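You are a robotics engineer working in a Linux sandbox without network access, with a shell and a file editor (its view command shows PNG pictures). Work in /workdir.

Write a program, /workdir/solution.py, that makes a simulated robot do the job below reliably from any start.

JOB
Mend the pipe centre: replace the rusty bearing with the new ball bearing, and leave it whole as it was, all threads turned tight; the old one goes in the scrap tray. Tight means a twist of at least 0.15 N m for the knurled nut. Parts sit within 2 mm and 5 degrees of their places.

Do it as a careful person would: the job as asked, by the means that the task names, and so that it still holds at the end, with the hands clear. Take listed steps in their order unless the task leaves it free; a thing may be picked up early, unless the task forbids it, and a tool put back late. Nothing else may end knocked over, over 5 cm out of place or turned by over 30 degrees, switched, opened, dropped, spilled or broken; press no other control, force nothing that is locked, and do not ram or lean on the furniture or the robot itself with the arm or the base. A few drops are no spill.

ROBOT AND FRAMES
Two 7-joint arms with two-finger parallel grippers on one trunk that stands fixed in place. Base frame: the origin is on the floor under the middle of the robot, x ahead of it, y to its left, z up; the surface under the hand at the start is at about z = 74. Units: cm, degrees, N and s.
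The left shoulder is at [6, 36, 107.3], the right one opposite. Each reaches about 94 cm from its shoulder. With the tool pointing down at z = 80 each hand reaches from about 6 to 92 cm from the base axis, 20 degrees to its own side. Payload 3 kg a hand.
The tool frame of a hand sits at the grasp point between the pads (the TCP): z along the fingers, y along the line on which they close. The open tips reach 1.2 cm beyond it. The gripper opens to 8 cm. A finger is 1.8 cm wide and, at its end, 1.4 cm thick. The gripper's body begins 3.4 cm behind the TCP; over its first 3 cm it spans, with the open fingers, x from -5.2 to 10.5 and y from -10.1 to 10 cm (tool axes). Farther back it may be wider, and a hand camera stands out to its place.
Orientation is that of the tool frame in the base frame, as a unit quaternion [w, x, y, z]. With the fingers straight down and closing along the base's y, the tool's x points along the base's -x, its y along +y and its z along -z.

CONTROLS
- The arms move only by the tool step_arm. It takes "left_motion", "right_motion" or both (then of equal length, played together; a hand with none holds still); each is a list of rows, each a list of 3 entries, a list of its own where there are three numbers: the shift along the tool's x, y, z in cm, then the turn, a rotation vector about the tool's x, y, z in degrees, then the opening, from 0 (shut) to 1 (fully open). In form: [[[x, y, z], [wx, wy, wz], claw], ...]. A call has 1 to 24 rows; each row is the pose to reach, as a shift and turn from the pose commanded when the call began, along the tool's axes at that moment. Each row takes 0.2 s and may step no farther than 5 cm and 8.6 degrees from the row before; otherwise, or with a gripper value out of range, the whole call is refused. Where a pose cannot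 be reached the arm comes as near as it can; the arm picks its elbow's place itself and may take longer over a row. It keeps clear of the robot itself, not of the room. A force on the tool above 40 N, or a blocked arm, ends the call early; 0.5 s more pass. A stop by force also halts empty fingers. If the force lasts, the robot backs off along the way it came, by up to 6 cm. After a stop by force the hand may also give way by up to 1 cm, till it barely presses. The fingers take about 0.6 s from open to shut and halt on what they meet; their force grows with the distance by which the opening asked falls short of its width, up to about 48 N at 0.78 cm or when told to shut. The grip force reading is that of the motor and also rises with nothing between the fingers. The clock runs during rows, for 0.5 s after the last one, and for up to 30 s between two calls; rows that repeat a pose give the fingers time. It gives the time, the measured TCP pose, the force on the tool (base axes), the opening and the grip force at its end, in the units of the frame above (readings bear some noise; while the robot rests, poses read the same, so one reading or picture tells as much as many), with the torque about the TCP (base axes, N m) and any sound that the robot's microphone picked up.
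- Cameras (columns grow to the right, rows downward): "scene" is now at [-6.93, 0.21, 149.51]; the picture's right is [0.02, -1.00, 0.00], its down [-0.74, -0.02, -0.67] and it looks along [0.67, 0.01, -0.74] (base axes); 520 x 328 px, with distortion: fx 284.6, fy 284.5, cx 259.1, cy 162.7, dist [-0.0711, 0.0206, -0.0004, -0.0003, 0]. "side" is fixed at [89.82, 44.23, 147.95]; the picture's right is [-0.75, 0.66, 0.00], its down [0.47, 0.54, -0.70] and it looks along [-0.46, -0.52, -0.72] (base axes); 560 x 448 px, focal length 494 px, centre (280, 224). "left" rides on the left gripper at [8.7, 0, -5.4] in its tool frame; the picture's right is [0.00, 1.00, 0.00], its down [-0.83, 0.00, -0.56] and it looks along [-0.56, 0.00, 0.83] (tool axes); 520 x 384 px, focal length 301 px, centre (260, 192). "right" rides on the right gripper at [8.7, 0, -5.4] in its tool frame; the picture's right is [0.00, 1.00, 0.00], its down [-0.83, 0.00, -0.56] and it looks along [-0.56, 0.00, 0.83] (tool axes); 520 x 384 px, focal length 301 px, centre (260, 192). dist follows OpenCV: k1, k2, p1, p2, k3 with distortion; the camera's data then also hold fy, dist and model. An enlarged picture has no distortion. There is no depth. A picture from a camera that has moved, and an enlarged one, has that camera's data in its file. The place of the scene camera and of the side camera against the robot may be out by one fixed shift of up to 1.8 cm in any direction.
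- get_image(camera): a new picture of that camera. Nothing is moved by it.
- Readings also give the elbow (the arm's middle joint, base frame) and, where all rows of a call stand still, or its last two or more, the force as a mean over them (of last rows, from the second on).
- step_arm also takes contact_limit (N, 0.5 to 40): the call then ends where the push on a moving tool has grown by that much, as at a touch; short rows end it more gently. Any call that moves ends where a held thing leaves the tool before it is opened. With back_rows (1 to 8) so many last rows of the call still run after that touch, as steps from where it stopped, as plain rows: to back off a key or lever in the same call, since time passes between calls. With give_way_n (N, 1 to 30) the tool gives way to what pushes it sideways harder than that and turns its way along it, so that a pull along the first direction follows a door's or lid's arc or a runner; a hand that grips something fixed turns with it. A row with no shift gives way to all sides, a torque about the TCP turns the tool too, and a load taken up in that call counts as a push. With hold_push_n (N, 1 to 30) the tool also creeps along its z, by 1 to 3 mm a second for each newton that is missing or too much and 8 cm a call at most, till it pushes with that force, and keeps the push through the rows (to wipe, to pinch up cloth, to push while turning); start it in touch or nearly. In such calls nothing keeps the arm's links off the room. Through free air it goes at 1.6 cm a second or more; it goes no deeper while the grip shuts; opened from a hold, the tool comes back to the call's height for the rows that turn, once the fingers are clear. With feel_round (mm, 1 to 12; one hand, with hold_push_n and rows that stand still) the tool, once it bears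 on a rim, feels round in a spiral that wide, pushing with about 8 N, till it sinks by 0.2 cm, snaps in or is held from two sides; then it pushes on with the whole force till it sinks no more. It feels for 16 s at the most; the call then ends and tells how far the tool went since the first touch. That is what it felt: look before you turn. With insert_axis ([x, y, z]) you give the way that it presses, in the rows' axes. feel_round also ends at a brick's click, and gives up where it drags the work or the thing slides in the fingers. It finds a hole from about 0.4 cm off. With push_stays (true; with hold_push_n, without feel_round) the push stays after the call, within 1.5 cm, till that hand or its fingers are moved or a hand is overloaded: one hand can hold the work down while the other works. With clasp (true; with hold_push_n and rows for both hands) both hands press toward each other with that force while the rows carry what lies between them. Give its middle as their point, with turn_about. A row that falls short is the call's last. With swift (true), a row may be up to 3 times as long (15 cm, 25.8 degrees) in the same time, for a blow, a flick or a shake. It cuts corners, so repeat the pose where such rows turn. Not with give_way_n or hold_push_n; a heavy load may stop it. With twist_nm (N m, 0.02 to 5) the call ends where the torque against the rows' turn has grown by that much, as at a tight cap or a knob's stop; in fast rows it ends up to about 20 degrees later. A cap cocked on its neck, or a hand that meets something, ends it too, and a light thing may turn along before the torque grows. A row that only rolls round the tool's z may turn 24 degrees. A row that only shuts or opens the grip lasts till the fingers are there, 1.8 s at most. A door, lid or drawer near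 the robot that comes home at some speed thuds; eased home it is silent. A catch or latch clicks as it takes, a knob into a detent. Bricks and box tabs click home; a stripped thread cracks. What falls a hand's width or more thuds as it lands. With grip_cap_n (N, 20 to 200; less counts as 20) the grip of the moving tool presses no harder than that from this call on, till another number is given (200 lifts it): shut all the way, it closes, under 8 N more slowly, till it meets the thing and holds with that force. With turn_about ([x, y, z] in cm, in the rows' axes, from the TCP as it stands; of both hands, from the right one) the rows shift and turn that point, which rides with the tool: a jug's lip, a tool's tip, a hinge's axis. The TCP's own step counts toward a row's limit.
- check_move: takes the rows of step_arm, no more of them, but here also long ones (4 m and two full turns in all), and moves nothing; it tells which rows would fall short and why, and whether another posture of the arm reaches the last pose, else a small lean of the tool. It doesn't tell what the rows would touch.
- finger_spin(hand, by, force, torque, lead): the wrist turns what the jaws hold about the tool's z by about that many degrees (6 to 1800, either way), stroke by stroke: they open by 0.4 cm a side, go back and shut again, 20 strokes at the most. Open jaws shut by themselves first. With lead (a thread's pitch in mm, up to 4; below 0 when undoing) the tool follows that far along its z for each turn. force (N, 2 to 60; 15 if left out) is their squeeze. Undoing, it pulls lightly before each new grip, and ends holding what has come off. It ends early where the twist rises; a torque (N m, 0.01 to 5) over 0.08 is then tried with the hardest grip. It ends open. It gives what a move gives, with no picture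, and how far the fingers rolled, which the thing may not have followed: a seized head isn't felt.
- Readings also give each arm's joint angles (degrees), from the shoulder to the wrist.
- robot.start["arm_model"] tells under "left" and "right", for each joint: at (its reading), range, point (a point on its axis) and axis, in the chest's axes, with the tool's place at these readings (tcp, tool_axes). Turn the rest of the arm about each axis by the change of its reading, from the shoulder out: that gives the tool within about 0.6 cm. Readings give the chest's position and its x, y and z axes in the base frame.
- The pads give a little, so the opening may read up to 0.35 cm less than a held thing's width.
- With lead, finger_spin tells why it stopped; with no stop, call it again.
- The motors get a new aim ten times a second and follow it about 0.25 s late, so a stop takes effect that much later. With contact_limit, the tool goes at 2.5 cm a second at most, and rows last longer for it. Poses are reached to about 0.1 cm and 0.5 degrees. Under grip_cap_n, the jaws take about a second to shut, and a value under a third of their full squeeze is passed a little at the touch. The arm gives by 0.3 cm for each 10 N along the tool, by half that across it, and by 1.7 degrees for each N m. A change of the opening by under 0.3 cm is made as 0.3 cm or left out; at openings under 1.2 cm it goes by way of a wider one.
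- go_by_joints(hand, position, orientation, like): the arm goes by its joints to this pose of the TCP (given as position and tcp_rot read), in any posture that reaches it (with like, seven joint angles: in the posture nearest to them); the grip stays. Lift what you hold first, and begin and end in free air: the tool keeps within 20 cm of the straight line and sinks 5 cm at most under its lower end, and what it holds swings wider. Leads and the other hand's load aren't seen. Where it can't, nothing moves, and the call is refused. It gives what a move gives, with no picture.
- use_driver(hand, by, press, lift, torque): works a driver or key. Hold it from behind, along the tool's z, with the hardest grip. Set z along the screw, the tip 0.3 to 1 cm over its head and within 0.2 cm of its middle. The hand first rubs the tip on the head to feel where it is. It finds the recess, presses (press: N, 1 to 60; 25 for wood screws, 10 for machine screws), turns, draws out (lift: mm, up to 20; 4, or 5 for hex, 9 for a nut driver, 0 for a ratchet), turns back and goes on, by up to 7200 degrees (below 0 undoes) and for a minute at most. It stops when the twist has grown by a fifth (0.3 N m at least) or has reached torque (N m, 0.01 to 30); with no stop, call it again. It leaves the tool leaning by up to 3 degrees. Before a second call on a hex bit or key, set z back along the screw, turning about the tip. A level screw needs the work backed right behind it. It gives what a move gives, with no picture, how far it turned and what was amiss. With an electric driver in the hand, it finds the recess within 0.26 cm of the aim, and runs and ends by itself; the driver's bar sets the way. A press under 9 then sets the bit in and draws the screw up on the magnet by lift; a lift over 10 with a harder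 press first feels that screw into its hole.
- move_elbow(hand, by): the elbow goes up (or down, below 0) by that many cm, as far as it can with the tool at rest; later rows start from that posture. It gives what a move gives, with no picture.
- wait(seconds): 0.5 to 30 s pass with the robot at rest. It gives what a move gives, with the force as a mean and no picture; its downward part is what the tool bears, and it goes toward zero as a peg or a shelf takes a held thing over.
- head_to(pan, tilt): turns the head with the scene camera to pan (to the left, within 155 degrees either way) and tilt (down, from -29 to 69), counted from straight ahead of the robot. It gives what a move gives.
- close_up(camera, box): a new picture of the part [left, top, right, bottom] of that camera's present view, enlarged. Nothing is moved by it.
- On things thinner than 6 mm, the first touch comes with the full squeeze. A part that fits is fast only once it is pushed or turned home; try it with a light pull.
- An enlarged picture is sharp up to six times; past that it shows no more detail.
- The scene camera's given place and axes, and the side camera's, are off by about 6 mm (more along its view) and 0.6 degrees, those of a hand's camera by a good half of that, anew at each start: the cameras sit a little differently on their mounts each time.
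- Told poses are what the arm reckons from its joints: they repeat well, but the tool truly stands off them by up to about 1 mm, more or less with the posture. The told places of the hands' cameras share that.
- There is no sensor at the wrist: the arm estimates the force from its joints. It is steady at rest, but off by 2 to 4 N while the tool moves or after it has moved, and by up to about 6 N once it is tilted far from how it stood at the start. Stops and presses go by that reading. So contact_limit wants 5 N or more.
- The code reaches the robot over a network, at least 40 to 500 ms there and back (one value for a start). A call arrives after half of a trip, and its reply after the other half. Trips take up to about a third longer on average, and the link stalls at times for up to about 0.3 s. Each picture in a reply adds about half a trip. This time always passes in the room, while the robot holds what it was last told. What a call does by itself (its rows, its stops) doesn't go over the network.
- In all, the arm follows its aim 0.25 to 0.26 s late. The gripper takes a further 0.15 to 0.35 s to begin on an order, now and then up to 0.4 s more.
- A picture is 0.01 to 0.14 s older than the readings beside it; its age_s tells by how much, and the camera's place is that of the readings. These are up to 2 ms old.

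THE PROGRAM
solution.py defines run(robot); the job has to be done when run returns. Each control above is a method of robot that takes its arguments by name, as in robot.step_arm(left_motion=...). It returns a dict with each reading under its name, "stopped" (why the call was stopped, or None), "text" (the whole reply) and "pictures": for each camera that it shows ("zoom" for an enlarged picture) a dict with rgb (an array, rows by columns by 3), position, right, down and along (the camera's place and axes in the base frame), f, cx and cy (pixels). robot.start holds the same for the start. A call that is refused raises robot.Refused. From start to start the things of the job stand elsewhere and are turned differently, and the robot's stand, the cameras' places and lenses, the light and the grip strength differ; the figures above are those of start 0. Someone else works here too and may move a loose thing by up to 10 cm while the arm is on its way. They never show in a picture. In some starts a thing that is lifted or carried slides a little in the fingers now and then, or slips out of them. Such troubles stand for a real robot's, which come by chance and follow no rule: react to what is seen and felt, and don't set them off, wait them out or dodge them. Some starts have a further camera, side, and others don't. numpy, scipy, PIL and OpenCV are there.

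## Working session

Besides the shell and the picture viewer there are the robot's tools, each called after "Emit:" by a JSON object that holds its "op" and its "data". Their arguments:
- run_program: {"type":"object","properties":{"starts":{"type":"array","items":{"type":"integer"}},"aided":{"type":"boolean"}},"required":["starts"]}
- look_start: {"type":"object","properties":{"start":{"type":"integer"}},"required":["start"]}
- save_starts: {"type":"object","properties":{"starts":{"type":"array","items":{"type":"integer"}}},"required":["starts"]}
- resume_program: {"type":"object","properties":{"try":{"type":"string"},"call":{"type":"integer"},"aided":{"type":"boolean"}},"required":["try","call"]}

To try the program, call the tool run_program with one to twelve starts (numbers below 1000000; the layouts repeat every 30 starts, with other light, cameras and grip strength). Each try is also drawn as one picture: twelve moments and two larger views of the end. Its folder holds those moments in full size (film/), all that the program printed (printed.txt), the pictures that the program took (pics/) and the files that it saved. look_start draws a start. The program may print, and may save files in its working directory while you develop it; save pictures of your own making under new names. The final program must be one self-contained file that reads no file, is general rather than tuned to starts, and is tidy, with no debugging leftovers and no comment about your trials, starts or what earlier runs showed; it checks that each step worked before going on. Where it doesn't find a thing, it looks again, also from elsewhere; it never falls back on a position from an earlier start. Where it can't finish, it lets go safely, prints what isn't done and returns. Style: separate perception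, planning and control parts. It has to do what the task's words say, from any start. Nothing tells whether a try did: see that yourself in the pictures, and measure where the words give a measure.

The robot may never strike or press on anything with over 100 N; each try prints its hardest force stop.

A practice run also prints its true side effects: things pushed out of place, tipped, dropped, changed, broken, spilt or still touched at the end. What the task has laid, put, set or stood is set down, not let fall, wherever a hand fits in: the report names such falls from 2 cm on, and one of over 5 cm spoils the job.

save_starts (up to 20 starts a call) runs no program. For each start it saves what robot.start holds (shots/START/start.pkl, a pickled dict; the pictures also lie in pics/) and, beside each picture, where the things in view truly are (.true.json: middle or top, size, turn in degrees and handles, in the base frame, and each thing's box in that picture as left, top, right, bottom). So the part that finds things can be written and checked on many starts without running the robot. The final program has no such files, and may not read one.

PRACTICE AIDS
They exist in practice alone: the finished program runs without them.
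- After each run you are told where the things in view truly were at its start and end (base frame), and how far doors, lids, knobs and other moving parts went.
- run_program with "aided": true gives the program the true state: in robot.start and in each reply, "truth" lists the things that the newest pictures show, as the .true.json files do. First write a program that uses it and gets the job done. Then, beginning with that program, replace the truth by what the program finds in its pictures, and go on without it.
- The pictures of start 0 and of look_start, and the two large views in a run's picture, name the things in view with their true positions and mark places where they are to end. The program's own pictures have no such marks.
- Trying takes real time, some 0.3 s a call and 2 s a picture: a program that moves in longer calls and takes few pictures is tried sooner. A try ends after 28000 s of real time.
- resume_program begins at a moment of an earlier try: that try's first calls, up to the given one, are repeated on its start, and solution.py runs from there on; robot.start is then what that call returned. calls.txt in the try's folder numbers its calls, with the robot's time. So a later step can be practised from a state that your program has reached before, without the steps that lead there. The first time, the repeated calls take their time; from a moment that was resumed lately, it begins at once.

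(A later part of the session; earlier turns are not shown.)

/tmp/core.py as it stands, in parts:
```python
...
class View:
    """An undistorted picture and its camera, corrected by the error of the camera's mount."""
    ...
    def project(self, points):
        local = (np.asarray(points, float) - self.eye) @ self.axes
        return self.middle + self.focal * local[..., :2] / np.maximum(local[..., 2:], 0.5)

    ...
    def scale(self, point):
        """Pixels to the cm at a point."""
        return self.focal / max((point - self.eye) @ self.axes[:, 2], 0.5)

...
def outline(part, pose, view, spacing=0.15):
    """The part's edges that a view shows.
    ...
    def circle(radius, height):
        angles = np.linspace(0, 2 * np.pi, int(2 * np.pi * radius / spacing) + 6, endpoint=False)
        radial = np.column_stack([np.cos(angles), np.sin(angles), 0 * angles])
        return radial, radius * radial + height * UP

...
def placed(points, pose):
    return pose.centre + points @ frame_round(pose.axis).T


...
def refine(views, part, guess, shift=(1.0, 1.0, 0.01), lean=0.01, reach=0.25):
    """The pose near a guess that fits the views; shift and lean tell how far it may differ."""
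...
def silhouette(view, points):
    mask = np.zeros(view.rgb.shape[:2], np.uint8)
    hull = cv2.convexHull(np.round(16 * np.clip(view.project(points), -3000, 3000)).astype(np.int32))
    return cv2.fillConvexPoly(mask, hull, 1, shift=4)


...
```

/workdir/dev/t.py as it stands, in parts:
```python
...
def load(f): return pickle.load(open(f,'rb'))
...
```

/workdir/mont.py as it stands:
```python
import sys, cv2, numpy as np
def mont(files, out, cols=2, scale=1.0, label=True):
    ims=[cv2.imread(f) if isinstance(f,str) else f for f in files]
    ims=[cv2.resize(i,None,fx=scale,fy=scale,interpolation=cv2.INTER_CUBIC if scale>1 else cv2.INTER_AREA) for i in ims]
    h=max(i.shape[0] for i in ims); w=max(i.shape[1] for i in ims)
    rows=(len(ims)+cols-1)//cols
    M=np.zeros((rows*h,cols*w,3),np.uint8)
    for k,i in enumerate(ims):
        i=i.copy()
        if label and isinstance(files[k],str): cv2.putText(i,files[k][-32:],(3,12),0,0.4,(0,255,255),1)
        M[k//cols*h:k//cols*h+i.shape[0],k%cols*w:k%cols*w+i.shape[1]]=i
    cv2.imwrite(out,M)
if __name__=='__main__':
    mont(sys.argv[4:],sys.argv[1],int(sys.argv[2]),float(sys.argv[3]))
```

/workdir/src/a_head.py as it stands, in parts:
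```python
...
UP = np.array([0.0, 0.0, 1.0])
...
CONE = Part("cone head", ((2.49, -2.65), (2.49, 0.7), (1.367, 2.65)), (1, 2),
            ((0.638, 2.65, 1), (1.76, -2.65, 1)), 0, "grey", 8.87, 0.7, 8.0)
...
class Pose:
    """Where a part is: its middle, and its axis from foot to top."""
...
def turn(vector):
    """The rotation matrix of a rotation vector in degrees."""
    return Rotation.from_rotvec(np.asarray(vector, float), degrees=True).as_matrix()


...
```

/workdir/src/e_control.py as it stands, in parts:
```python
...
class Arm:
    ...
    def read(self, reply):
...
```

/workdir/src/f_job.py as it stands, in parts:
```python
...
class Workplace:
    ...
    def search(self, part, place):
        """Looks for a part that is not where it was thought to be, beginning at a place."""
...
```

```bash
cd /workdir; for s in 1 2 4; do echo == $s; cut -c1-170 runs/017_start$s/log.txt | grep -v "short right" | grep -v "stop step_arm stopped in row [0-9]* (right hand): the force" ; done
```

```text
== 1
  23.3 # 19 p08 cal left [-0.11  0.24  0.34 -0.12  0.22  0.1 ] [61.92  0.03]
  55.8 # 37 p15 cal right [-0.13 -0.23 -0.44 -0.01 -0.11  0.17] [62.01 -0.01]
  55.8 # 37 p15 survey {'navy': (array([62.01, -0.01]), 0), 'red': (array([59.81, 25.08]), 3), 'azure': (array([ 54.88, -10.11]), -89)} leaflet 6.7
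  55.8 # 40 p15   target [62.01 -0.01 89.9 ] 90 0 4.6
  62.9 # 43 p16 look r knurled nut [62.03 -0.03 86.26] lean 1.0 q 0.73 true [62.0, 0.0, 86.3] 0 
 133.1 # 48 p16   stop finger_spin  [61.97, -0.1, 87.28] [1.1, 0.1, 1.2] 3.97 -791.0
 195.3 # 49 p16   stop finger_spin  [61.97, -0.03, 87.71] [0.1, 0.8, 0.5] 3.86 -720.0
 257.9 # 50 p16   stop finger_spin  [61.97, -0.1, 88.03] [0.5, 1.5, 1.5] 3.86 -720.0
 322.6 # 51 p16   stop finger_spin  [61.95, -0.12, 88.18] [0.0, 1.3, 1.5] 3.92 -358.0
 332.0 # 52 p16   stop finger_spin it has come off its thread and is still held [61.99, 0.08, 88.7] [0.6, -0.7, -0.5] 2.51 -180.0
 335.1 # 54 p16 took knurled nut 2.51 [-7, 43, 48, 98, -38, 57, -194]
 342.9 # 58 p18 load knurled nut [-0.08  0.05  0.99] [45.84  4.93 88.98] lean 0.5 q 0.00 true [45.8, 4.9, 89.0] 1
 352.9 # 64 p19 load knurled nut [-0.1   0.03  1.01] [45.76  4.92 74.7 ] lean 0.2 q 0.00 true [45.7, 4.9, 74.7] 0
 356.6 # 67 p20 look r knurled nut [45.76  4.9  74.7 ] lean 0.0 q 0.90 true [45.7, 4.9, 74.7] 0 
 361.6 # 71 p21 look r cone head [61.98 -0.06 82.89] lean 0.7 q 0.78 true [62.0, 0.0, 82.8] 0 
 373.7 # 78 p21 took cone head 4.97 [25, 30, 8, 100, -5, 51, 36]
 376.3 # 81 p23 load cone head [-0.09  0.03  0.65] [38.9  -8.33 91.32] lean 0.3 q 0.00 true [38.9, -8.3, 91.3] 0
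 388.0 # 88 p24 load cone head [-0.1   0.    0.83] [38.89 -8.4  76.5 ] lean 3.4 q 0.00 true [38.8, -8.4, 76.7] 0
 391.3 # 91 p25 look r cone head [38.84 -8.4  76.65] lean 0.0 q 0.76 true [38.8, -8.4, 76.7] 0 
 402.1 # 96 p26 look l rusty bearing [61.88  0.01 83.11] lean 0.6 q 0.89 true [62.0, -0.1, 83.1] 0 
 412.7 #103 p26 took rusty bearing 3.38 [10, 34, 26, 100, -19, 50, 45]
 415.1 #106 p28 load rusty bearing [-0.09  0.03  0.87] [59.83 25.12 89.03] lean 0.9 q 0.00 true [59.9, 25.1, 89.1] 1
 415.1 #107 p28   target [59.92 24.99 75.93] 0 -5 5.6
 425.2 #111 p28   stop step_arm stopped in row 8 (left hand): the force on the tool changed  [59.92, 25.0, 75.8] [0.0, 1.1, 0.3] 3.32 
 426.8 #113 p29 load rusty bearing [-0.05  0.    0.85] [59.89 25.   74.95] lean 1.2 q 0.00 true [60.0, 24.9, 74.9] 1
 429.9 #116 p30 look l rusty bearing [59.89 25.02 74.9 ] lean 0.0 q 0.99 true [60.0, 24.9, 74.9] 0 
 440.5 #123 p32 look r new bearing [ 55.17 -10.22  76.5 ] lean 0.0 q 0.88 true [55.2, -10.2, 76.5] 0 
 440.5 #124 p32   target [ 55.17 -10.22  77.28] 15 0 5.6
 447.6 #128 p33 look r new bearing [ 55.15 -10.23  76.5 ] lean 0.0 q 0.94 true [55.2, -10.2, 76.5] 0 
 458.1 #133 p33 took new bearing 3.4 [21, 16, 6, 126, -3, 39, 15]
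 459.8 #135 p34 load new bearing [0.05 0.03 0.81] [61.98  0.1  89.29] lean 0.5 q 0.00 true [61.9, 0.1, 89.3] 0
 470.4 #141 p35 load new bearing [0.07 0.03 0.77] [62.02 -0.   83.12] lean 0.7 q 0.00 true [62.0, 0.0, 83.1] 1
 473.9 #144 p36 look r new bearing [62.    0.   83.15] lean 0.2 q 0.85 true [62.0, 0.0, 83.1] 0 
 476.8 #147 p37 look r cone head [38.81 -8.4  76.65] lean 0.0 q 0.84 true [38.8, -8.4, 76.7] 0 
 483.8 #152 p38 look r cone head [38.81 -8.39 76.65] lean 0.0 q 0.77 true [38.8, -8.4, 76.7] 0 
 493.1 #157 p38   stop step_arm stopped in row 5 (right hand): the held thing left the tool; [38.72, -8.43, 83.44] [-0.4, 1.5, 0.1] 1.46 
 494.7 #158 p38 take !! the cone head slipped out of the fingers
 509.7 #168 p40 look r cone head [38.82 -8.06 76.65] lean 0.0 q 0.86 true [38.8, -8.1, 76.7] 0 
 509.7 #168 p40 search done cone head
 511.3 #171 p41 look r cone head [38.78 -8.06 76.65] lean 0.0 q 0.83 true [38.8, -8.1, 76.7] 0 
 518.3 #176 p42 look r cone head [38.84 -8.07 76.65] lean 0.0 q 0.76 true [38.8, -8.1, 76.7] 0 
 529.4 #181 p42 took cone head 4.97 [29, -5, 11, 150, 1, 35, 40]
 531.8 #183 p43 load cone head [-0.08  0.03  0.66] [62.06  0.01 91.35] lean 0.2 q 0.00 true [62.0, 0.0, 91.3] 0
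 542.1 #188 p44 load cone head [0.   0.01 0.66] [61.96 -0.01 82.89] lean 0.2 q 0.00 true [61.9, 0.0, 82.8] 0
 546.7 #191 p45 look r cone head [61.93 -0.01 82.87] lean 0.8 q 0.82 true [61.9, 0.0, 82.8] 0 
 549.8 #195 p46 look r knurled nut [45.71  4.91 74.7 ] lean 0.0 q 0.95 true [45.7, 4.9, 74.7] 0 
 557.6 #200 p47 look r knurled nut [45.74  4.92 74.7 ] lean 0.0 q 0.87 true [45.7, 4.9, 74.7] 0 
 568.6 #205 p47 took knurled nut 2.46 [36, 18, 10, 123, -5, 40, 50]
 570.5 #207 p48 load knurled nut [-0.01 -0.02  0.64] [62.11  0.   89.44] lean 0.6 q 0.00 true [62.1, 0.0, 89.4] 1
 577.3 #212 p49 load knurled nut [0.02 0.03 0.64] [61.99 -0.   87.19] lean 0.2 q 0.00 true [62.0, 0.0, 87.2] 0
 641.4 #213 p49   stop finger_spin  [61.99, -0.03, 87.46] [2.0, 1.9, 0.6] 3.89 990.0
 704.6 #214 p49   stop finger_spin  [62.0, 0.01, 87.13] [-0.4, 0.8, 1.4] 3.89 900.0
 748.4 #215 p49   stop finger_spin it turns too hard, or the strokes slip, at about 0.54 N m [62.01, -0.05, 87.01] [-0.1, 1.5, 1.7] 3.86 274.0
 749.6 #217 p50 look r knurled nut [62.02 -0.03 86.28] lean 0.3 q 0.69 true [62.0, 0.0, 86.3] 0 
 759.1 #222 p50 twist 0.56
 760.3 #224 p51 look r knurled nut [61.98  0.01 86.3 ] lean 0.4 q 0.79 true [62.0, 0.0, 86.3] 0 
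== 2
  24.2 # 18 p08 cal left [ 0.24  0.23 -0.46  0.59  0.14  0.09] [56.91  4.98]
  57.4 # 35 p15 cal right [ 0.34  0.05 -0.65 -0.06  0.02 -0.07] [56.98  5.04]
  57.4 # 35 p15 survey {'navy': (array([56.98,  5.04]), 1), 'red': (array([54.95, 30.1 ]), 2), 'azure': (array([43.35, -4.12]), -97)} leaflet 12.1
  57.4 # 39 p15   target [56.98  5.04 89.9 ] -135 0 4.6
  61.0 # 41 p16 look r knurled nut [56.94  5.04 86.24] lean 0.8 q 0.69 true [57.0, 5.0, 86.3] 0 
  61.0 # 42 p16 first_reachable !! the right hand finds no free way there
  61.0 # 42 p16 take !! the right hand finds no free way there
  61.0 # 45 p16   target [56.94  5.04 89.9 ] 45 0 4.6
  68.5 # 48 p17 look r knurled nut [57.04  5.09 86.23] lean 0.7 q 0.72 true [57.0, 5.0, 86.3] 0 
 149.7 # 53 p17   stop finger_spin  [57.01, 5.03, 87.23] [0.9, 0.4, 0.3] 3.97 -981.0
 224.9 # 54 p17   stop finger_spin  [57.01, 4.98, 87.67] [-0.7, -0.3, -0.2] 3.87 -900.0
 256.4 # 55 p17   stop finger_spin it has come off its thread and is still held [57.01, 4.99, 88.3] [1.1, 0.2, -1.5] 2.46 -360.0
 259.4 # 57 p17 took knurled nut 2.46 [-5, 44, 52, 101, -40, 56, -199]
 267.5 # 61 p19 load knurled nut [-0.01  0.04  0.66] [42.77  9.8  89.41] lean 0.6 q 0.00 true [42.8, 9.8, 89.4] 1
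 279.9 # 68 p20 load knurled nut [-0.01  0.03  0.62] [42.76  9.77 74.69] lean 0.2 q 0.00 true [42.8, 9.7, 74.7] 0
 283.5 # 71 p21 look r knurled nut [42.77  9.79 74.7 ] lean 0.0 q 0.85 true [42.8, 9.7, 74.7] 0 
 288.8 # 75 p22 look r cone head [56.96  4.98 82.87] lean 0.9 q 0.81 true [57.0, 5.0, 82.8] 0 
 301.4 # 82 p22 took cone head 4.98 [31, 28, 9, 102, -6, 50, 42]
 304.6 # 85 p24 load cone head [-0.04  0.05  0.77] [ 47.68 -19.42  91.34] lean 0.9 q 0.00 true [47.7, -19.4, 91.4] 0
 317.8 # 92 p25 load cone head [-0.04  0.02  0.79] [ 47.61 -19.61  76.58] lean 0.3 q 0.00 true [47.6, -19.6, 76.7] 0
 321.6 # 95 p26 look r cone head [ 47.59 -19.61  76.65] lean 0.0 q 0.65 true [47.6, -19.6, 76.7] 0 
 331.7 #100 p27 look l rusty bearing [56.88  4.93 83.12] lean 0.5 q 0.90 true [57.0, 5.0, 83.1] 0 
 343.1 #107 p27 took rusty bearing 3.39 [2, 24, 31, 117, -18, 43, 43]
 345.5 #110 p29 load rusty bearing [ 0.03 -0.05  0.74] [54.97 30.01 89.19] lean 0.2 q 0.00 true [55.1, 30.1, 89.2] 0
 356.0 #115 p29   stop step_arm stopped in row 8 (left hand): the force on the tool changed  [55.01, 30.04, 75.69] [-0.5, 1.3, 2.5] 3.39 
 357.7 #117 p30 load rusty bearing [ 0.03 -0.07  0.76] [54.98 29.97 74.93] lean 0.4 q 0.00 true [55.1, 30.0, 74.9] 0
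 361.3 #120 p31 look l rusty bearing [55.01 29.98 74.91] lean 0.0 q 1.00 true [55.1, 30.0, 74.9] 0 
 372.2 #127 p33 look r new bearing [43.47 -4.31 76.5 ] lean 0.0 q 0.81 true [43.5, -4.4, 76.5] 0 
 379.4 #132 p34 look r new bearing [43.47 -4.32 76.49] lean 0.0 q 0.96 true [43.5, -4.4, 76.5] 0 
 390.3 #137 p34 took new bearing 3.39 [23, 7, 17, 139, -3, 34, 43]
 392.2 #139 p35 load new bearing [-0.04  0.04  0.81] [57.05  5.04 89.12] lean 0.1 q 0.00 true [57.1, 5.0, 89.2] 0
 400.9 #144 p36 load new bearing [-0.01 -0.01  0.75] [56.98  5.05 83.09] lean 0.1 q 0.00 true [57.0, 5.0, 83.1] 0
 405.1 #147 p37 look r new bearing [56.97  5.05 83.12] lean 0.1 q 0.84 true [57.0, 5.0, 83.1] 0 
 409.2 #151 p38 look r cone head [ 47.51 -19.64  76.65] lean 0.0 q 0.78 true [47.6, -19.6, 76.7] 0 
 416.6 #156 p39 look r cone head None true [38.4, -16.6, 76.7] 0 guess [ 47.51 -19.64  76.65]
 416.6 #156 p39 take !! the cone head is not where it was
 430.5 #164 p41 look l cone head None true [38.4, -16.6, 76.7] 0 guess [68.88 17.97 76.65]
 446.1 #169 p42 look r cone head None true [38.4, -16.6, 76.7] 0 guess [70.92 -6.73 76.65]
 454.6 #172 p43 look r cone head None true [38.4, -16.6, 76.7] 0 guess [69.18  7.74 76.65]
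 471.9 #178 p45 look r cone head [ 38.4  -16.56  76.65] lean 0.0 q 0.79 true [38.4, -16.6, 76.7] 0 
 471.9 #178 p45 search done cone head
 473.6 #181 p46 look r cone head [ 38.4  -16.54  76.65] lean 0.0 q 0.79 true [38.4, -16.6, 76.7] 0 
 479.7 #185 p47 look r cone head [ 38.43 -16.58  76.64] lean 0.0 q 0.75 true [38.4, -16.6, 76.7] 0 
 491.2 #190 p47 took cone head 4.98 [18, -14, 14, 159, 6, 34, 27]
 493.9 #192 p48 load cone head [-0.01  0.    0.73] [57.08  5.   91.33] lean 0.8 q 0.00 true [57.1, 5.0, 91.3] 0
 504.6 #197 p49 load cone head [-0.01  0.04  0.69] [57.05  5.05 82.86] lean 0.9 q 0.00 true [57.1, 5.0, 82.8] 0
 508.8 #200 p50 look r cone head [57.03  5.07 82.88] lean 0.8 q 0.84 true [57.1, 5.0, 82.8] 0 
 512.0 #204 p51 look r knurled nut [42.76  9.8  74.7 ] lean 0.0 q 0.94 true [42.8, 9.7, 74.7] 0 
 520.0 #209 p52 look r knurled nut [42.72  9.77 74.7 ] lean 0.0 q 0.85 true [42.8, 9.7, 74.7] 0 
 531.3 #214 p52 took knurled nut 2.46 [34, 21, 17, 119, -10, 42, 58]
 533.3 #216 p53 load knurled nut [-0.03 -0.01  0.66] [57.07  4.98 89.4 ] lean 0.7 q 0.00 true [57.1, 4.9, 89.4] 0
 540.1 #221 p54 load knurled nut [-0.02  0.04  0.64] [56.98  5.03 87.16] lean 0.4 q 0.00 true [57.0, 5.0, 87.2] 0
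 605.6 #222 p54   stop finger_spin  [57.0, 4.92, 87.38] [-0.1, 0.9, 0.1] 3.89 990.0
 669.1 #223 p54   stop finger_spin  [57.02, 5.02, 87.01] [1.5, -0.2, 0.1] 3.89 900.0
 713.9 #224 p54   stop finger_spin it turns too hard, or the strokes slip, at about 0.46 N m [57.01, 4.93, 86.97] [-0.9, 0.8, -2.2] 3.9 282.0
 715.2 #226 p55 look r knurled nut [56.96  5.07 86.25] lean 0.1 q 0.66 true [57.0, 5.0, 86.3] 0 
 724.7 #231 p55 twist 0.52
 726.2 #233 p56 look r knurled nut [56.99  5.05 86.25] lean 0.4 q 0.80 true [57.0, 5.0, 86.3] 0 
== 4
  27.3 # 19 p08 cal left [-0.    0.18  0.1   0.07 -0.34 -0.04] [56.95 -5.12]
  60.7 # 37 p15 cal right [ 0.09 -0.07 -0.13 -0.24  0.22  0.13] [56.91 -5.  ]
  60.7 # 37 p15 survey {'navy': (array([56.91, -5.  ]), 0), 'red': (array([54.7 , 19.99]), 4), 'azure': (array([ 57.7 , -17.82]), -89)} leaflet 9.3
  60.7 # 41 p15   target [56.91 -5.   89.9 ] -135 0 4.6
  64.8 # 43 p16 look r knurled nut [56.85 -5.05 86.21] lean 0.2 q 0.73 true [57.0, -5.0, 86.3] 0 
  64.8 # 44 p16 first_reachable !! the right hand finds no free way there
  64.8 # 44 p16 take !! the right hand finds no free way there
  64.8 # 47 p16   target [56.85 -5.05 89.9 ] 45 0 4.6
  73.7 # 50 p17 look r knurled nut [57.   -4.95 86.12] lean 1.0 q 0.80 true [57.0, -5.0, 86.3] 0 
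 143.4 # 55 p17   stop finger_spin  [56.96, -4.98, 87.06] [1.4, -0.1, -0.9] 3.96 -801.0
 218.7 # 56 p17   stop finger_spin  [56.98, -4.96, 87.49] [0.0, -0.1, 1.4] 3.89 -890.0
 264.2 # 57 p17   stop finger_spin it has come off its thread and is still held [56.9, -4.97, 88.21] [-0.7, 1.2, -1.8] 2.48 -540.0
 267.2 # 59 p17 took knurled nut 2.45 [-19, 34, 54, 115, -37, 49, -196]
 275.6 # 63 p19 load knurled nut [0.05 0.01 0.55] [40.59 -4.92 89.45] lean 0.6 q 0.00 true [40.7, -4.9, 89.5] 1
 288.7 # 70 p20 load knurled nut [0.03 0.01 0.55] [40.6  -4.93 74.7 ] lean 0.3 q 0.00 true [40.7, -4.9, 74.7] 0
 292.5 # 73 p21 look r knurled nut [40.58 -4.93 74.7 ] lean 0.0 q 0.88 true [40.7, -4.9, 74.7] 0 
 298.2 # 77 p22 look r cone head [56.9  -5.03 82.87] lean 0.6 q 0.72 true [57.0, -5.0, 82.8] 0 
 311.4 # 84 p22 took cone head 4.97 [11, 20, 22, 116, -11, 45, 39]
 313.8 # 87 p24 load cone head [-0.06 -0.01  0.8 ] [ 40.72 -19.52  91.3 ] lean 0.7 q 0.00 true [40.8, -19.5, 91.3] 0
 327.0 # 94 p25 load cone head [-0.   -0.04  0.76] [ 40.57 -19.61  76.68] lean 0.3 q 0.00 true [40.7, -19.6, 76.7] 0
 330.8 # 97 p26 look r cone head [ 40.6  -19.61  76.65] lean 0.0 q 0.66 true [40.7, -19.6, 76.7] 0 
 336.5 #101 p27 look r rusty bearing [56.94 -5.01 83.13] lean 0.1 q 0.85 true [57.0, -5.0, 83.1] 0 
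 349.0 #108 p27 took rusty bearing 3.38 [8, 23, 24, 117, -13, 42, 40]
 351.7 #111 p29 load rusty bearing [-0.04 -0.01  0.84] [54.59 19.96 89.26] lean 0.3 q 0.00 true [54.7, 19.9, 89.3] 0
 364.9 #118 p30 load rusty bearing [-0.03  0.    0.8 ] [54.92 20.05 74.9 ] lean 0.1 q 0.00 true [55.0, 20.0, 74.9] 0
 368.9 #121 p31 look r rusty bearing [54.97 20.05 74.91] lean 0.0 q 0.99 true [55.0, 20.0, 74.9] 0 
 376.4 #126 p33 look r new bearing [ 57.72 -17.72  76.5 ] lean 0.0 q 0.84 true [57.8, -17.8, 76.5] 0 
 376.4 #127 p33   target [ 57.72 -17.72  77.28] -30 0 5.6
 383.3 #130 p34 look r new bearing [ 57.72 -17.72  76.5 ] lean 0.0 q 0.89 true [57.8, -17.8, 76.5] 0 
 395.1 #135 p34 took new bearing 3.31 [2, 15, 18, 127, -8, 38, 55]
 396.9 #137 p35 load new bearing [ 0.05 -0.01  0.84] [56.8  -5.01 89.16] lean 0.6 q 0.00 true [56.9, -5.0, 89.2] 1
 408.3 #143 p36 load new bearing [ 0.07 -0.01  0.84] [56.9  -4.99 83.1 ] lean 0.4 q 0.00 true [57.0, -5.0, 83.1] 0
 412.2 #146 p37 look r new bearing [56.91 -5.   83.14] lean 0.2 q 0.82 true [57.0, -5.0, 83.1] 0 
 415.4 #149 p38 look r cone head [ 40.58 -19.64  76.65] lean 0.0 q 0.75 true [40.7, -19.6, 76.7] 0 
 423.0 #154 p39 look r cone head [ 40.61 -19.6   76.65] lean 0.0 q 0.64 true [40.7, -19.6, 76.7] 0 
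 435.0 #159 p39 took cone head 4.97 [-2, -14, 29, 158, 12, 35, 17]
 437.4 #161 p40 load cone head [ 0.   -0.01  0.68] [56.88 -5.02 91.49] lean 0.5 q 0.00 true [56.9, -5.1, 91.5] 0
 448.8 #166 p41 load cone head [0.   0.   0.69] [56.92 -5.01 82.85] lean 0.1 q 0.00 true [57.0, -5.0, 82.8] 0
 453.2 #169 p42 look r cone head [56.86 -5.03 82.82] lean 0.6 q 0.76 true [57.0, -5.0, 82.8] 0 
 457.1 #173 p43 look r knurled nut [40.58 -4.92 74.7 ] lean 0.0 q 0.95 true [40.7, -4.9, 74.7] 0 
 465.7 #178 p44 look r knurled nut [40.6  -4.93 74.7 ] lean 0.0 q 0.89 true [40.7, -4.9, 74.7] 0 
 477.8 #183 p44 took knurled nut 2.45 [7, 4, 35, 144, -4, 34, 45]
 479.8 #185 p45 load knurled nut [ 0.04 -0.02  0.7 ] [56.89 -4.95 89.4 ] lean 0.4 q 0.00 true [57.0, -5.0, 89.4] 0
 487.3 #190 p46 load knurled nut [0.02 0.03 0.68] [56.93 -4.97 87.16] lean 0.2 q 0.00 true [57.0, -5.0, 87.2] 0
 553.5 #191 p46   stop finger_spin  [56.99, -4.98, 87.39] [-1.0, 0.2, -0.7] 3.89 1000.0
 617.3 #192 p46   stop finger_spin  [56.97, -4.98, 87.06] [-0.3, 0.7, -1.3] 3.89 900.0
 662.4 #193 p46   stop finger_spin it turns too hard, or the strokes slip, at about 0.55 N m [56.97, -5.03, 86.95] [-1.2, 0.7, 0.0] 3.89 267.0
 663.8 #195 p47 look r knurled nut [56.93 -4.96 86.26] lean 0.2 q 0.71 true [57.0, -5.0, 86.3] 0 
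 673.6 #200 p47 twist 0.47
 675.1 #202 p48 look r knurled nut [56.94 -4.99 86.27] lean 0.3 q 0.75 true [57.0, -5.0, 86.3] 0 
```

```bash
cd /workdir; cat dev/t.py; cat dev/show.py; rm -f /tmp/m.png; d=/workdir/runs/017_start6; python3 dev/show.py full 3 1 $d/p044.pkl $d/p045.pkl $d/p046.pkl $d/p047.pkl $d/p048.pkl /workdir/runs/017_start2/p040.pkl
```

```text
import sys,glob,pickle,time,os
import numpy as np
np.set_printoptions(precision=2,suppress=True,linewidth=170)
exec(''.join(open(f).read() for f in sorted(glob.glob('/workdir/src/[a-d]_*.py'))))
sys.path.insert(0,'/workdir')
from mont import mont
DIRS=sorted(glob.glob('/workdir/runs/01[12]_start*'))
def load(f): return pickle.load(open(f,'rb'))
def tr(r,name):
    c=[t for t in r['truth'] if t['name']==name and (name!='ball bearing' or abs(t['centre'][2]-80.9)>0.15)]
    return c[0] if c else None
def draw(view,part,pose,txt=''):
    im=np.clip(view.rgb[...,::-1]**0.8*3.3,0,255).astype(np.uint8).copy()
    p,n,e,c=match(view,part,pose,2.0)
    px=view.project(placed(p,pose))
    for a,b,k,nn in zip(px,e,c,n):
        ok=k and abs((a-b)@nn)<1.3
        cv2.circle(im,(int(a[0]*16),int(a[1]*16)),20,(0,255,0) if ok else (0,0,255),-1,cv2.LINE_AA,4)
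    cv2.putText(im,txt,(3,16),0,0.55,(0,255,255),1)
    return im
import sys,pickle,cv2,numpy as np,os
sys.path.insert(0,'/workdir')
from mont import mont
key,cols,sc=sys.argv[1],int(sys.argv[2]),float(sys.argv[3])
ims=[]
for f in sys.argv[4:]:
    r=pickle.load(open(f,'rb')); im=r.get(key,r['full'])['rgb'][...,::-1].copy()
    cv2.putText(im,os.path.basename(os.path.dirname(f))[4:]+' '+os.path.basename(f)[:-4],(3,16),0,0.6,(0,255,255),1); ims.append(im)
mont(ims,'/tmp/m.png',cols,sc)
```

View /tmp/m.png

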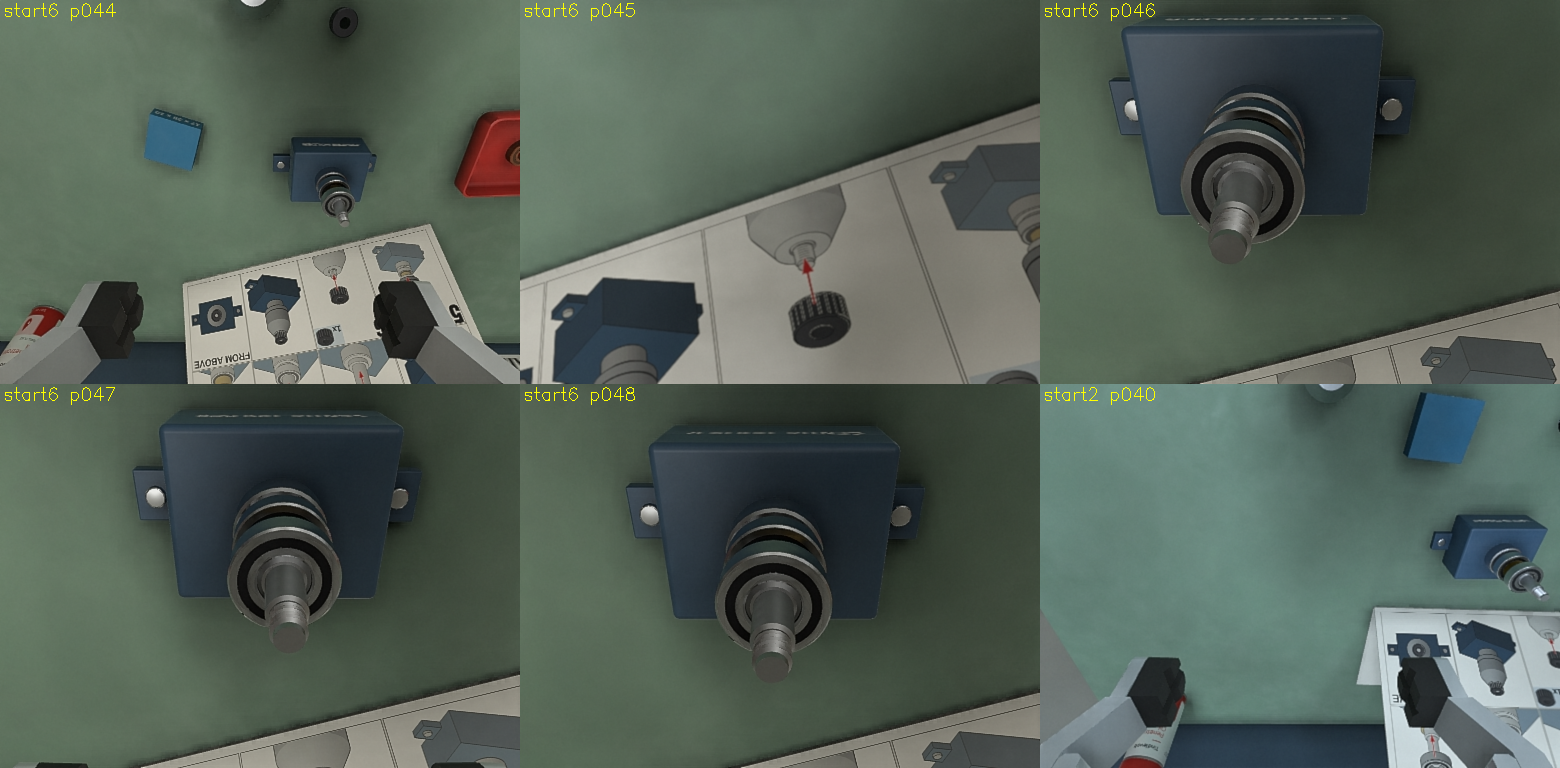

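```bash
cd /workdir; cat > dev/t9.py <<'EOF'
exec(open('/workdir/dev/t.py').read())
import re
def clutter(view,part,pose):
    points=outline(part,pose,view,0.05)[0]
    inside=silhouette(view,placed(points,pose))
    r=int(max(3,0.15*view.scale(pose.centre)))
    for p in view.project(placed(points,pose)): cv2.circle(inside,(int(p[0]),int(p[1])),r,0,-1)
    g=np.log(view.rgb.mean(axis=2)+15)
    st=np.hypot(*np.gradient(g))*view.scale(pose.centre)
    return [round(float(np.mean(st[inside>0]>t)),2) for t in (1,2,3)]
for d in sorted(glob.glob('/workdir/runs/01[57]_start*')):
    L=open(d+'/log.txt').read().split('\n'); mounts={}
    for l in L:
        m=re.search(r'cal (\w+) \[([^\]]*)\]',l)
        if m: mounts[m[1]]=np.array(m[2].split(),float)
        m=re.search(r'p(\d+) look (\w) cone head \[([^\]]*)\] lean ([\d.]+) q ([\d.]+) true \[([^\]]*)\]',l)
        if m:
            r=load(f'{d}/p{int(m[1]):03d}.pkl'); v=View(r['full'],mounts.get(r['side'],np.zeros(6)))
            c=np.array(m[3].split(),float); t=np.array(m[6].split(','),float)
            p=refine([v],CONE,Pose(c),(0.5,0.5,0.3),8.0,0.3)
            if np.linalg.norm(c-t)>2:
                p=max((refine([v],CONE,Pose(c,turn(h*UP)@turn([0,20,0])@UP),(0.5,0.5,0.3),8.0,0.3) for h in range(0,360,45)),key=lambda p:p.quality)
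            print(d[-7:],m[1],'OK ' if np.linalg.norm(c-t)<2 else 'BAD',p.centre,round(p.quality,2),clutter(v,CONE,p))
EOF
python3 dev/t9.py
```

```text
_start0 21 OK  [56.95 -4.95 82.86] 0.81 [0.08, 0.03, 0.01]
_start0 25 OK  [ 47.76 -21.71  76.67] 0.61 [0.02, 0.01, 0.01]
_start0 37 OK  [ 47.6  -21.64  76.71] 0.71 [0.02, 0.01, 0.0]
_start0 38 OK  [ 47.6  -21.67  76.66] 0.69 [0.04, 0.03, 0.02]
_start0 41 OK  [56.91 -4.96 82.86] 0.79 [0.07, 0.03, 0.01]
_start1 21 OK  [61.98 -0.05 82.89] 0.78 [0.07, 0.04, 0.01]
_start1 25 OK  [38.81 -8.4  76.69] 0.75 [0.04, 0.03, 0.02]
_start1 37 OK  [38.77 -8.4  76.75] 0.83 [0.03, 0.01, 0.01]
_start1 38 OK  [38.8  -8.39 76.67] 0.77 [0.04, 0.02, 0.02]
_start1 40 OK  [38.79 -8.06 76.74] 0.85 [0.02, 0.01, 0.0]
_start1 41 OK  [38.75 -8.06 76.72] 0.83 [0.03, 0.02, 0.01]
_start1 42 OK  [38.82 -8.07 76.69] 0.76 [0.04, 0.03, 0.02]
_start1 45 OK  [61.93 -0.   82.88] 0.83 [0.08, 0.04, 0.02]
start13 14 OK  [71.91 -5.02 82.87] 0.75 [0.06, 0.03, 0.0]
start13 18 OK  [ 61.22 -20.93  76.69] 0.69 [0.04, 0.02, 0.01]
start13 89 OK  [ 61.16 -20.93  76.72] 0.75 [0.01, 0.0, 0.0]
start13 90 OK  [ 61.19 -20.95  76.68] 0.7 [0.04, 0.02, 0.02]
start13 93 OK  [71.9  -4.97 82.89] 0.81 [0.07, 0.04, 0.01]
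_start2 22 OK  [56.95  4.98 82.87] 0.8 [0.07, 0.03, 0.01]
_start2 26 OK  [ 47.62 -19.62  76.61] 0.63 [0.04, 0.03, 0.02]
_start2 38 OK  [ 47.49 -19.64  76.7 ] 0.79 [0.03, 0.01, 0.0]
_start2 45 OK  [ 38.4  -16.56  76.66] 0.79 [0.03, 0.01, 0.0]
_start2 46 OK  [ 38.38 -16.54  76.7 ] 0.78 [0.02, 0.01, 0.0]
_start2 47 OK  [ 38.45 -16.59  76.61] 0.75 [0.04, 0.03, 0.02]
_start2 50 OK  [57.03  5.07 82.88] 0.84 [0.07, 0.03, 0.01]
_start4 22 OK  [56.9  -5.03 82.87] 0.72 [0.07, 0.04, 0.02]
_start4 26 OK  [ 40.6  -19.61  76.64] 0.67 [0.05, 0.03, 0.02]
_start4 38 OK  [ 40.57 -19.64  76.68] 0.76 [0.02, 0.01, 0.0]
_start4 39 OK  [ 40.61 -19.61  76.65] 0.63 [0.05, 0.03, 0.02]
_start4 42 OK  [56.86 -5.02 82.83] 0.76 [0.08, 0.04, 0.02]
_start6 22 OK  [61.9   5.08 82.77] 0.8 [0.07, 0.03, 0.01]
_start6 24 OK  [52.84 -4.78 76.65] 0.77 [0.03, 0.01, 0.0]
_start6 25 OK  [52.85 -4.78 76.67] 0.78 [0.02, 0.01, 0.0]
_start6 26 OK  [52.88 -4.8  76.6 ] 0.78 [0.04, 0.03, 0.02]
_start6 30 OK  [51.02 -3.45 76.63] 0.74 [0.04, 0.03, 0.02]
_start6 42 OK  [51.   -3.42 76.69] 0.78 [0.02, 0.01, 0.0]
_start6 46 BAD [64.47  4.46 77.89] 0.57 [0.39, 0.24, 0.17]
_start6 47 BAD [64.21  5.29 76.61] 0.44 [0.44, 0.28, 0.19]
_start6 48 BAD [64.63  5.07 77.79] 0.7 [0.45, 0.28, 0.2]
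_start6 49 BAD [64.25  5.1  78.12] 0.61 [0.43, 0.27, 0.2]
_start6 50 BAD [64.47  5.13 77.89] 0.67 [0.43, 0.27, 0.19]
_start6 51 BAD [64.31  5.15 78.16] 0.6 [0.44, 0.27, 0.2]
_start6 52 BAD [64.42  5.11 77.87] 0.6 [0.45, 0.28, 0.2]
_start6 53 BAD [64.37  5.22 78.18] 0.57 [0.44, 0.29, 0.21]
_start6 54 BAD [64.41  5.12 77.88] 0.61 [0.45, 0.28, 0.2]
_start6 55 BAD [64.35  5.05 78.13] 0.6 [0.44, 0.28, 0.2]
_start9 21 OK  [57.04 -5.05 82.87] 0.82 [0.08, 0.04, 0.01]
_start9 25 OK  [46.29  3.53 76.69] 0.75 [0.04, 0.03, 0.02]
_start9 37 OK  [46.23  3.59 76.77] 0.76 [0.02, 0.01, 0.0]
_start9 38 OK  [46.26  3.53 76.65] 0.74 [0.04, 0.03, 0.02]
_start9 41 OK  [56.98 -4.99 82.92] 0.84 [0.07, 0.05, 0.02]
```

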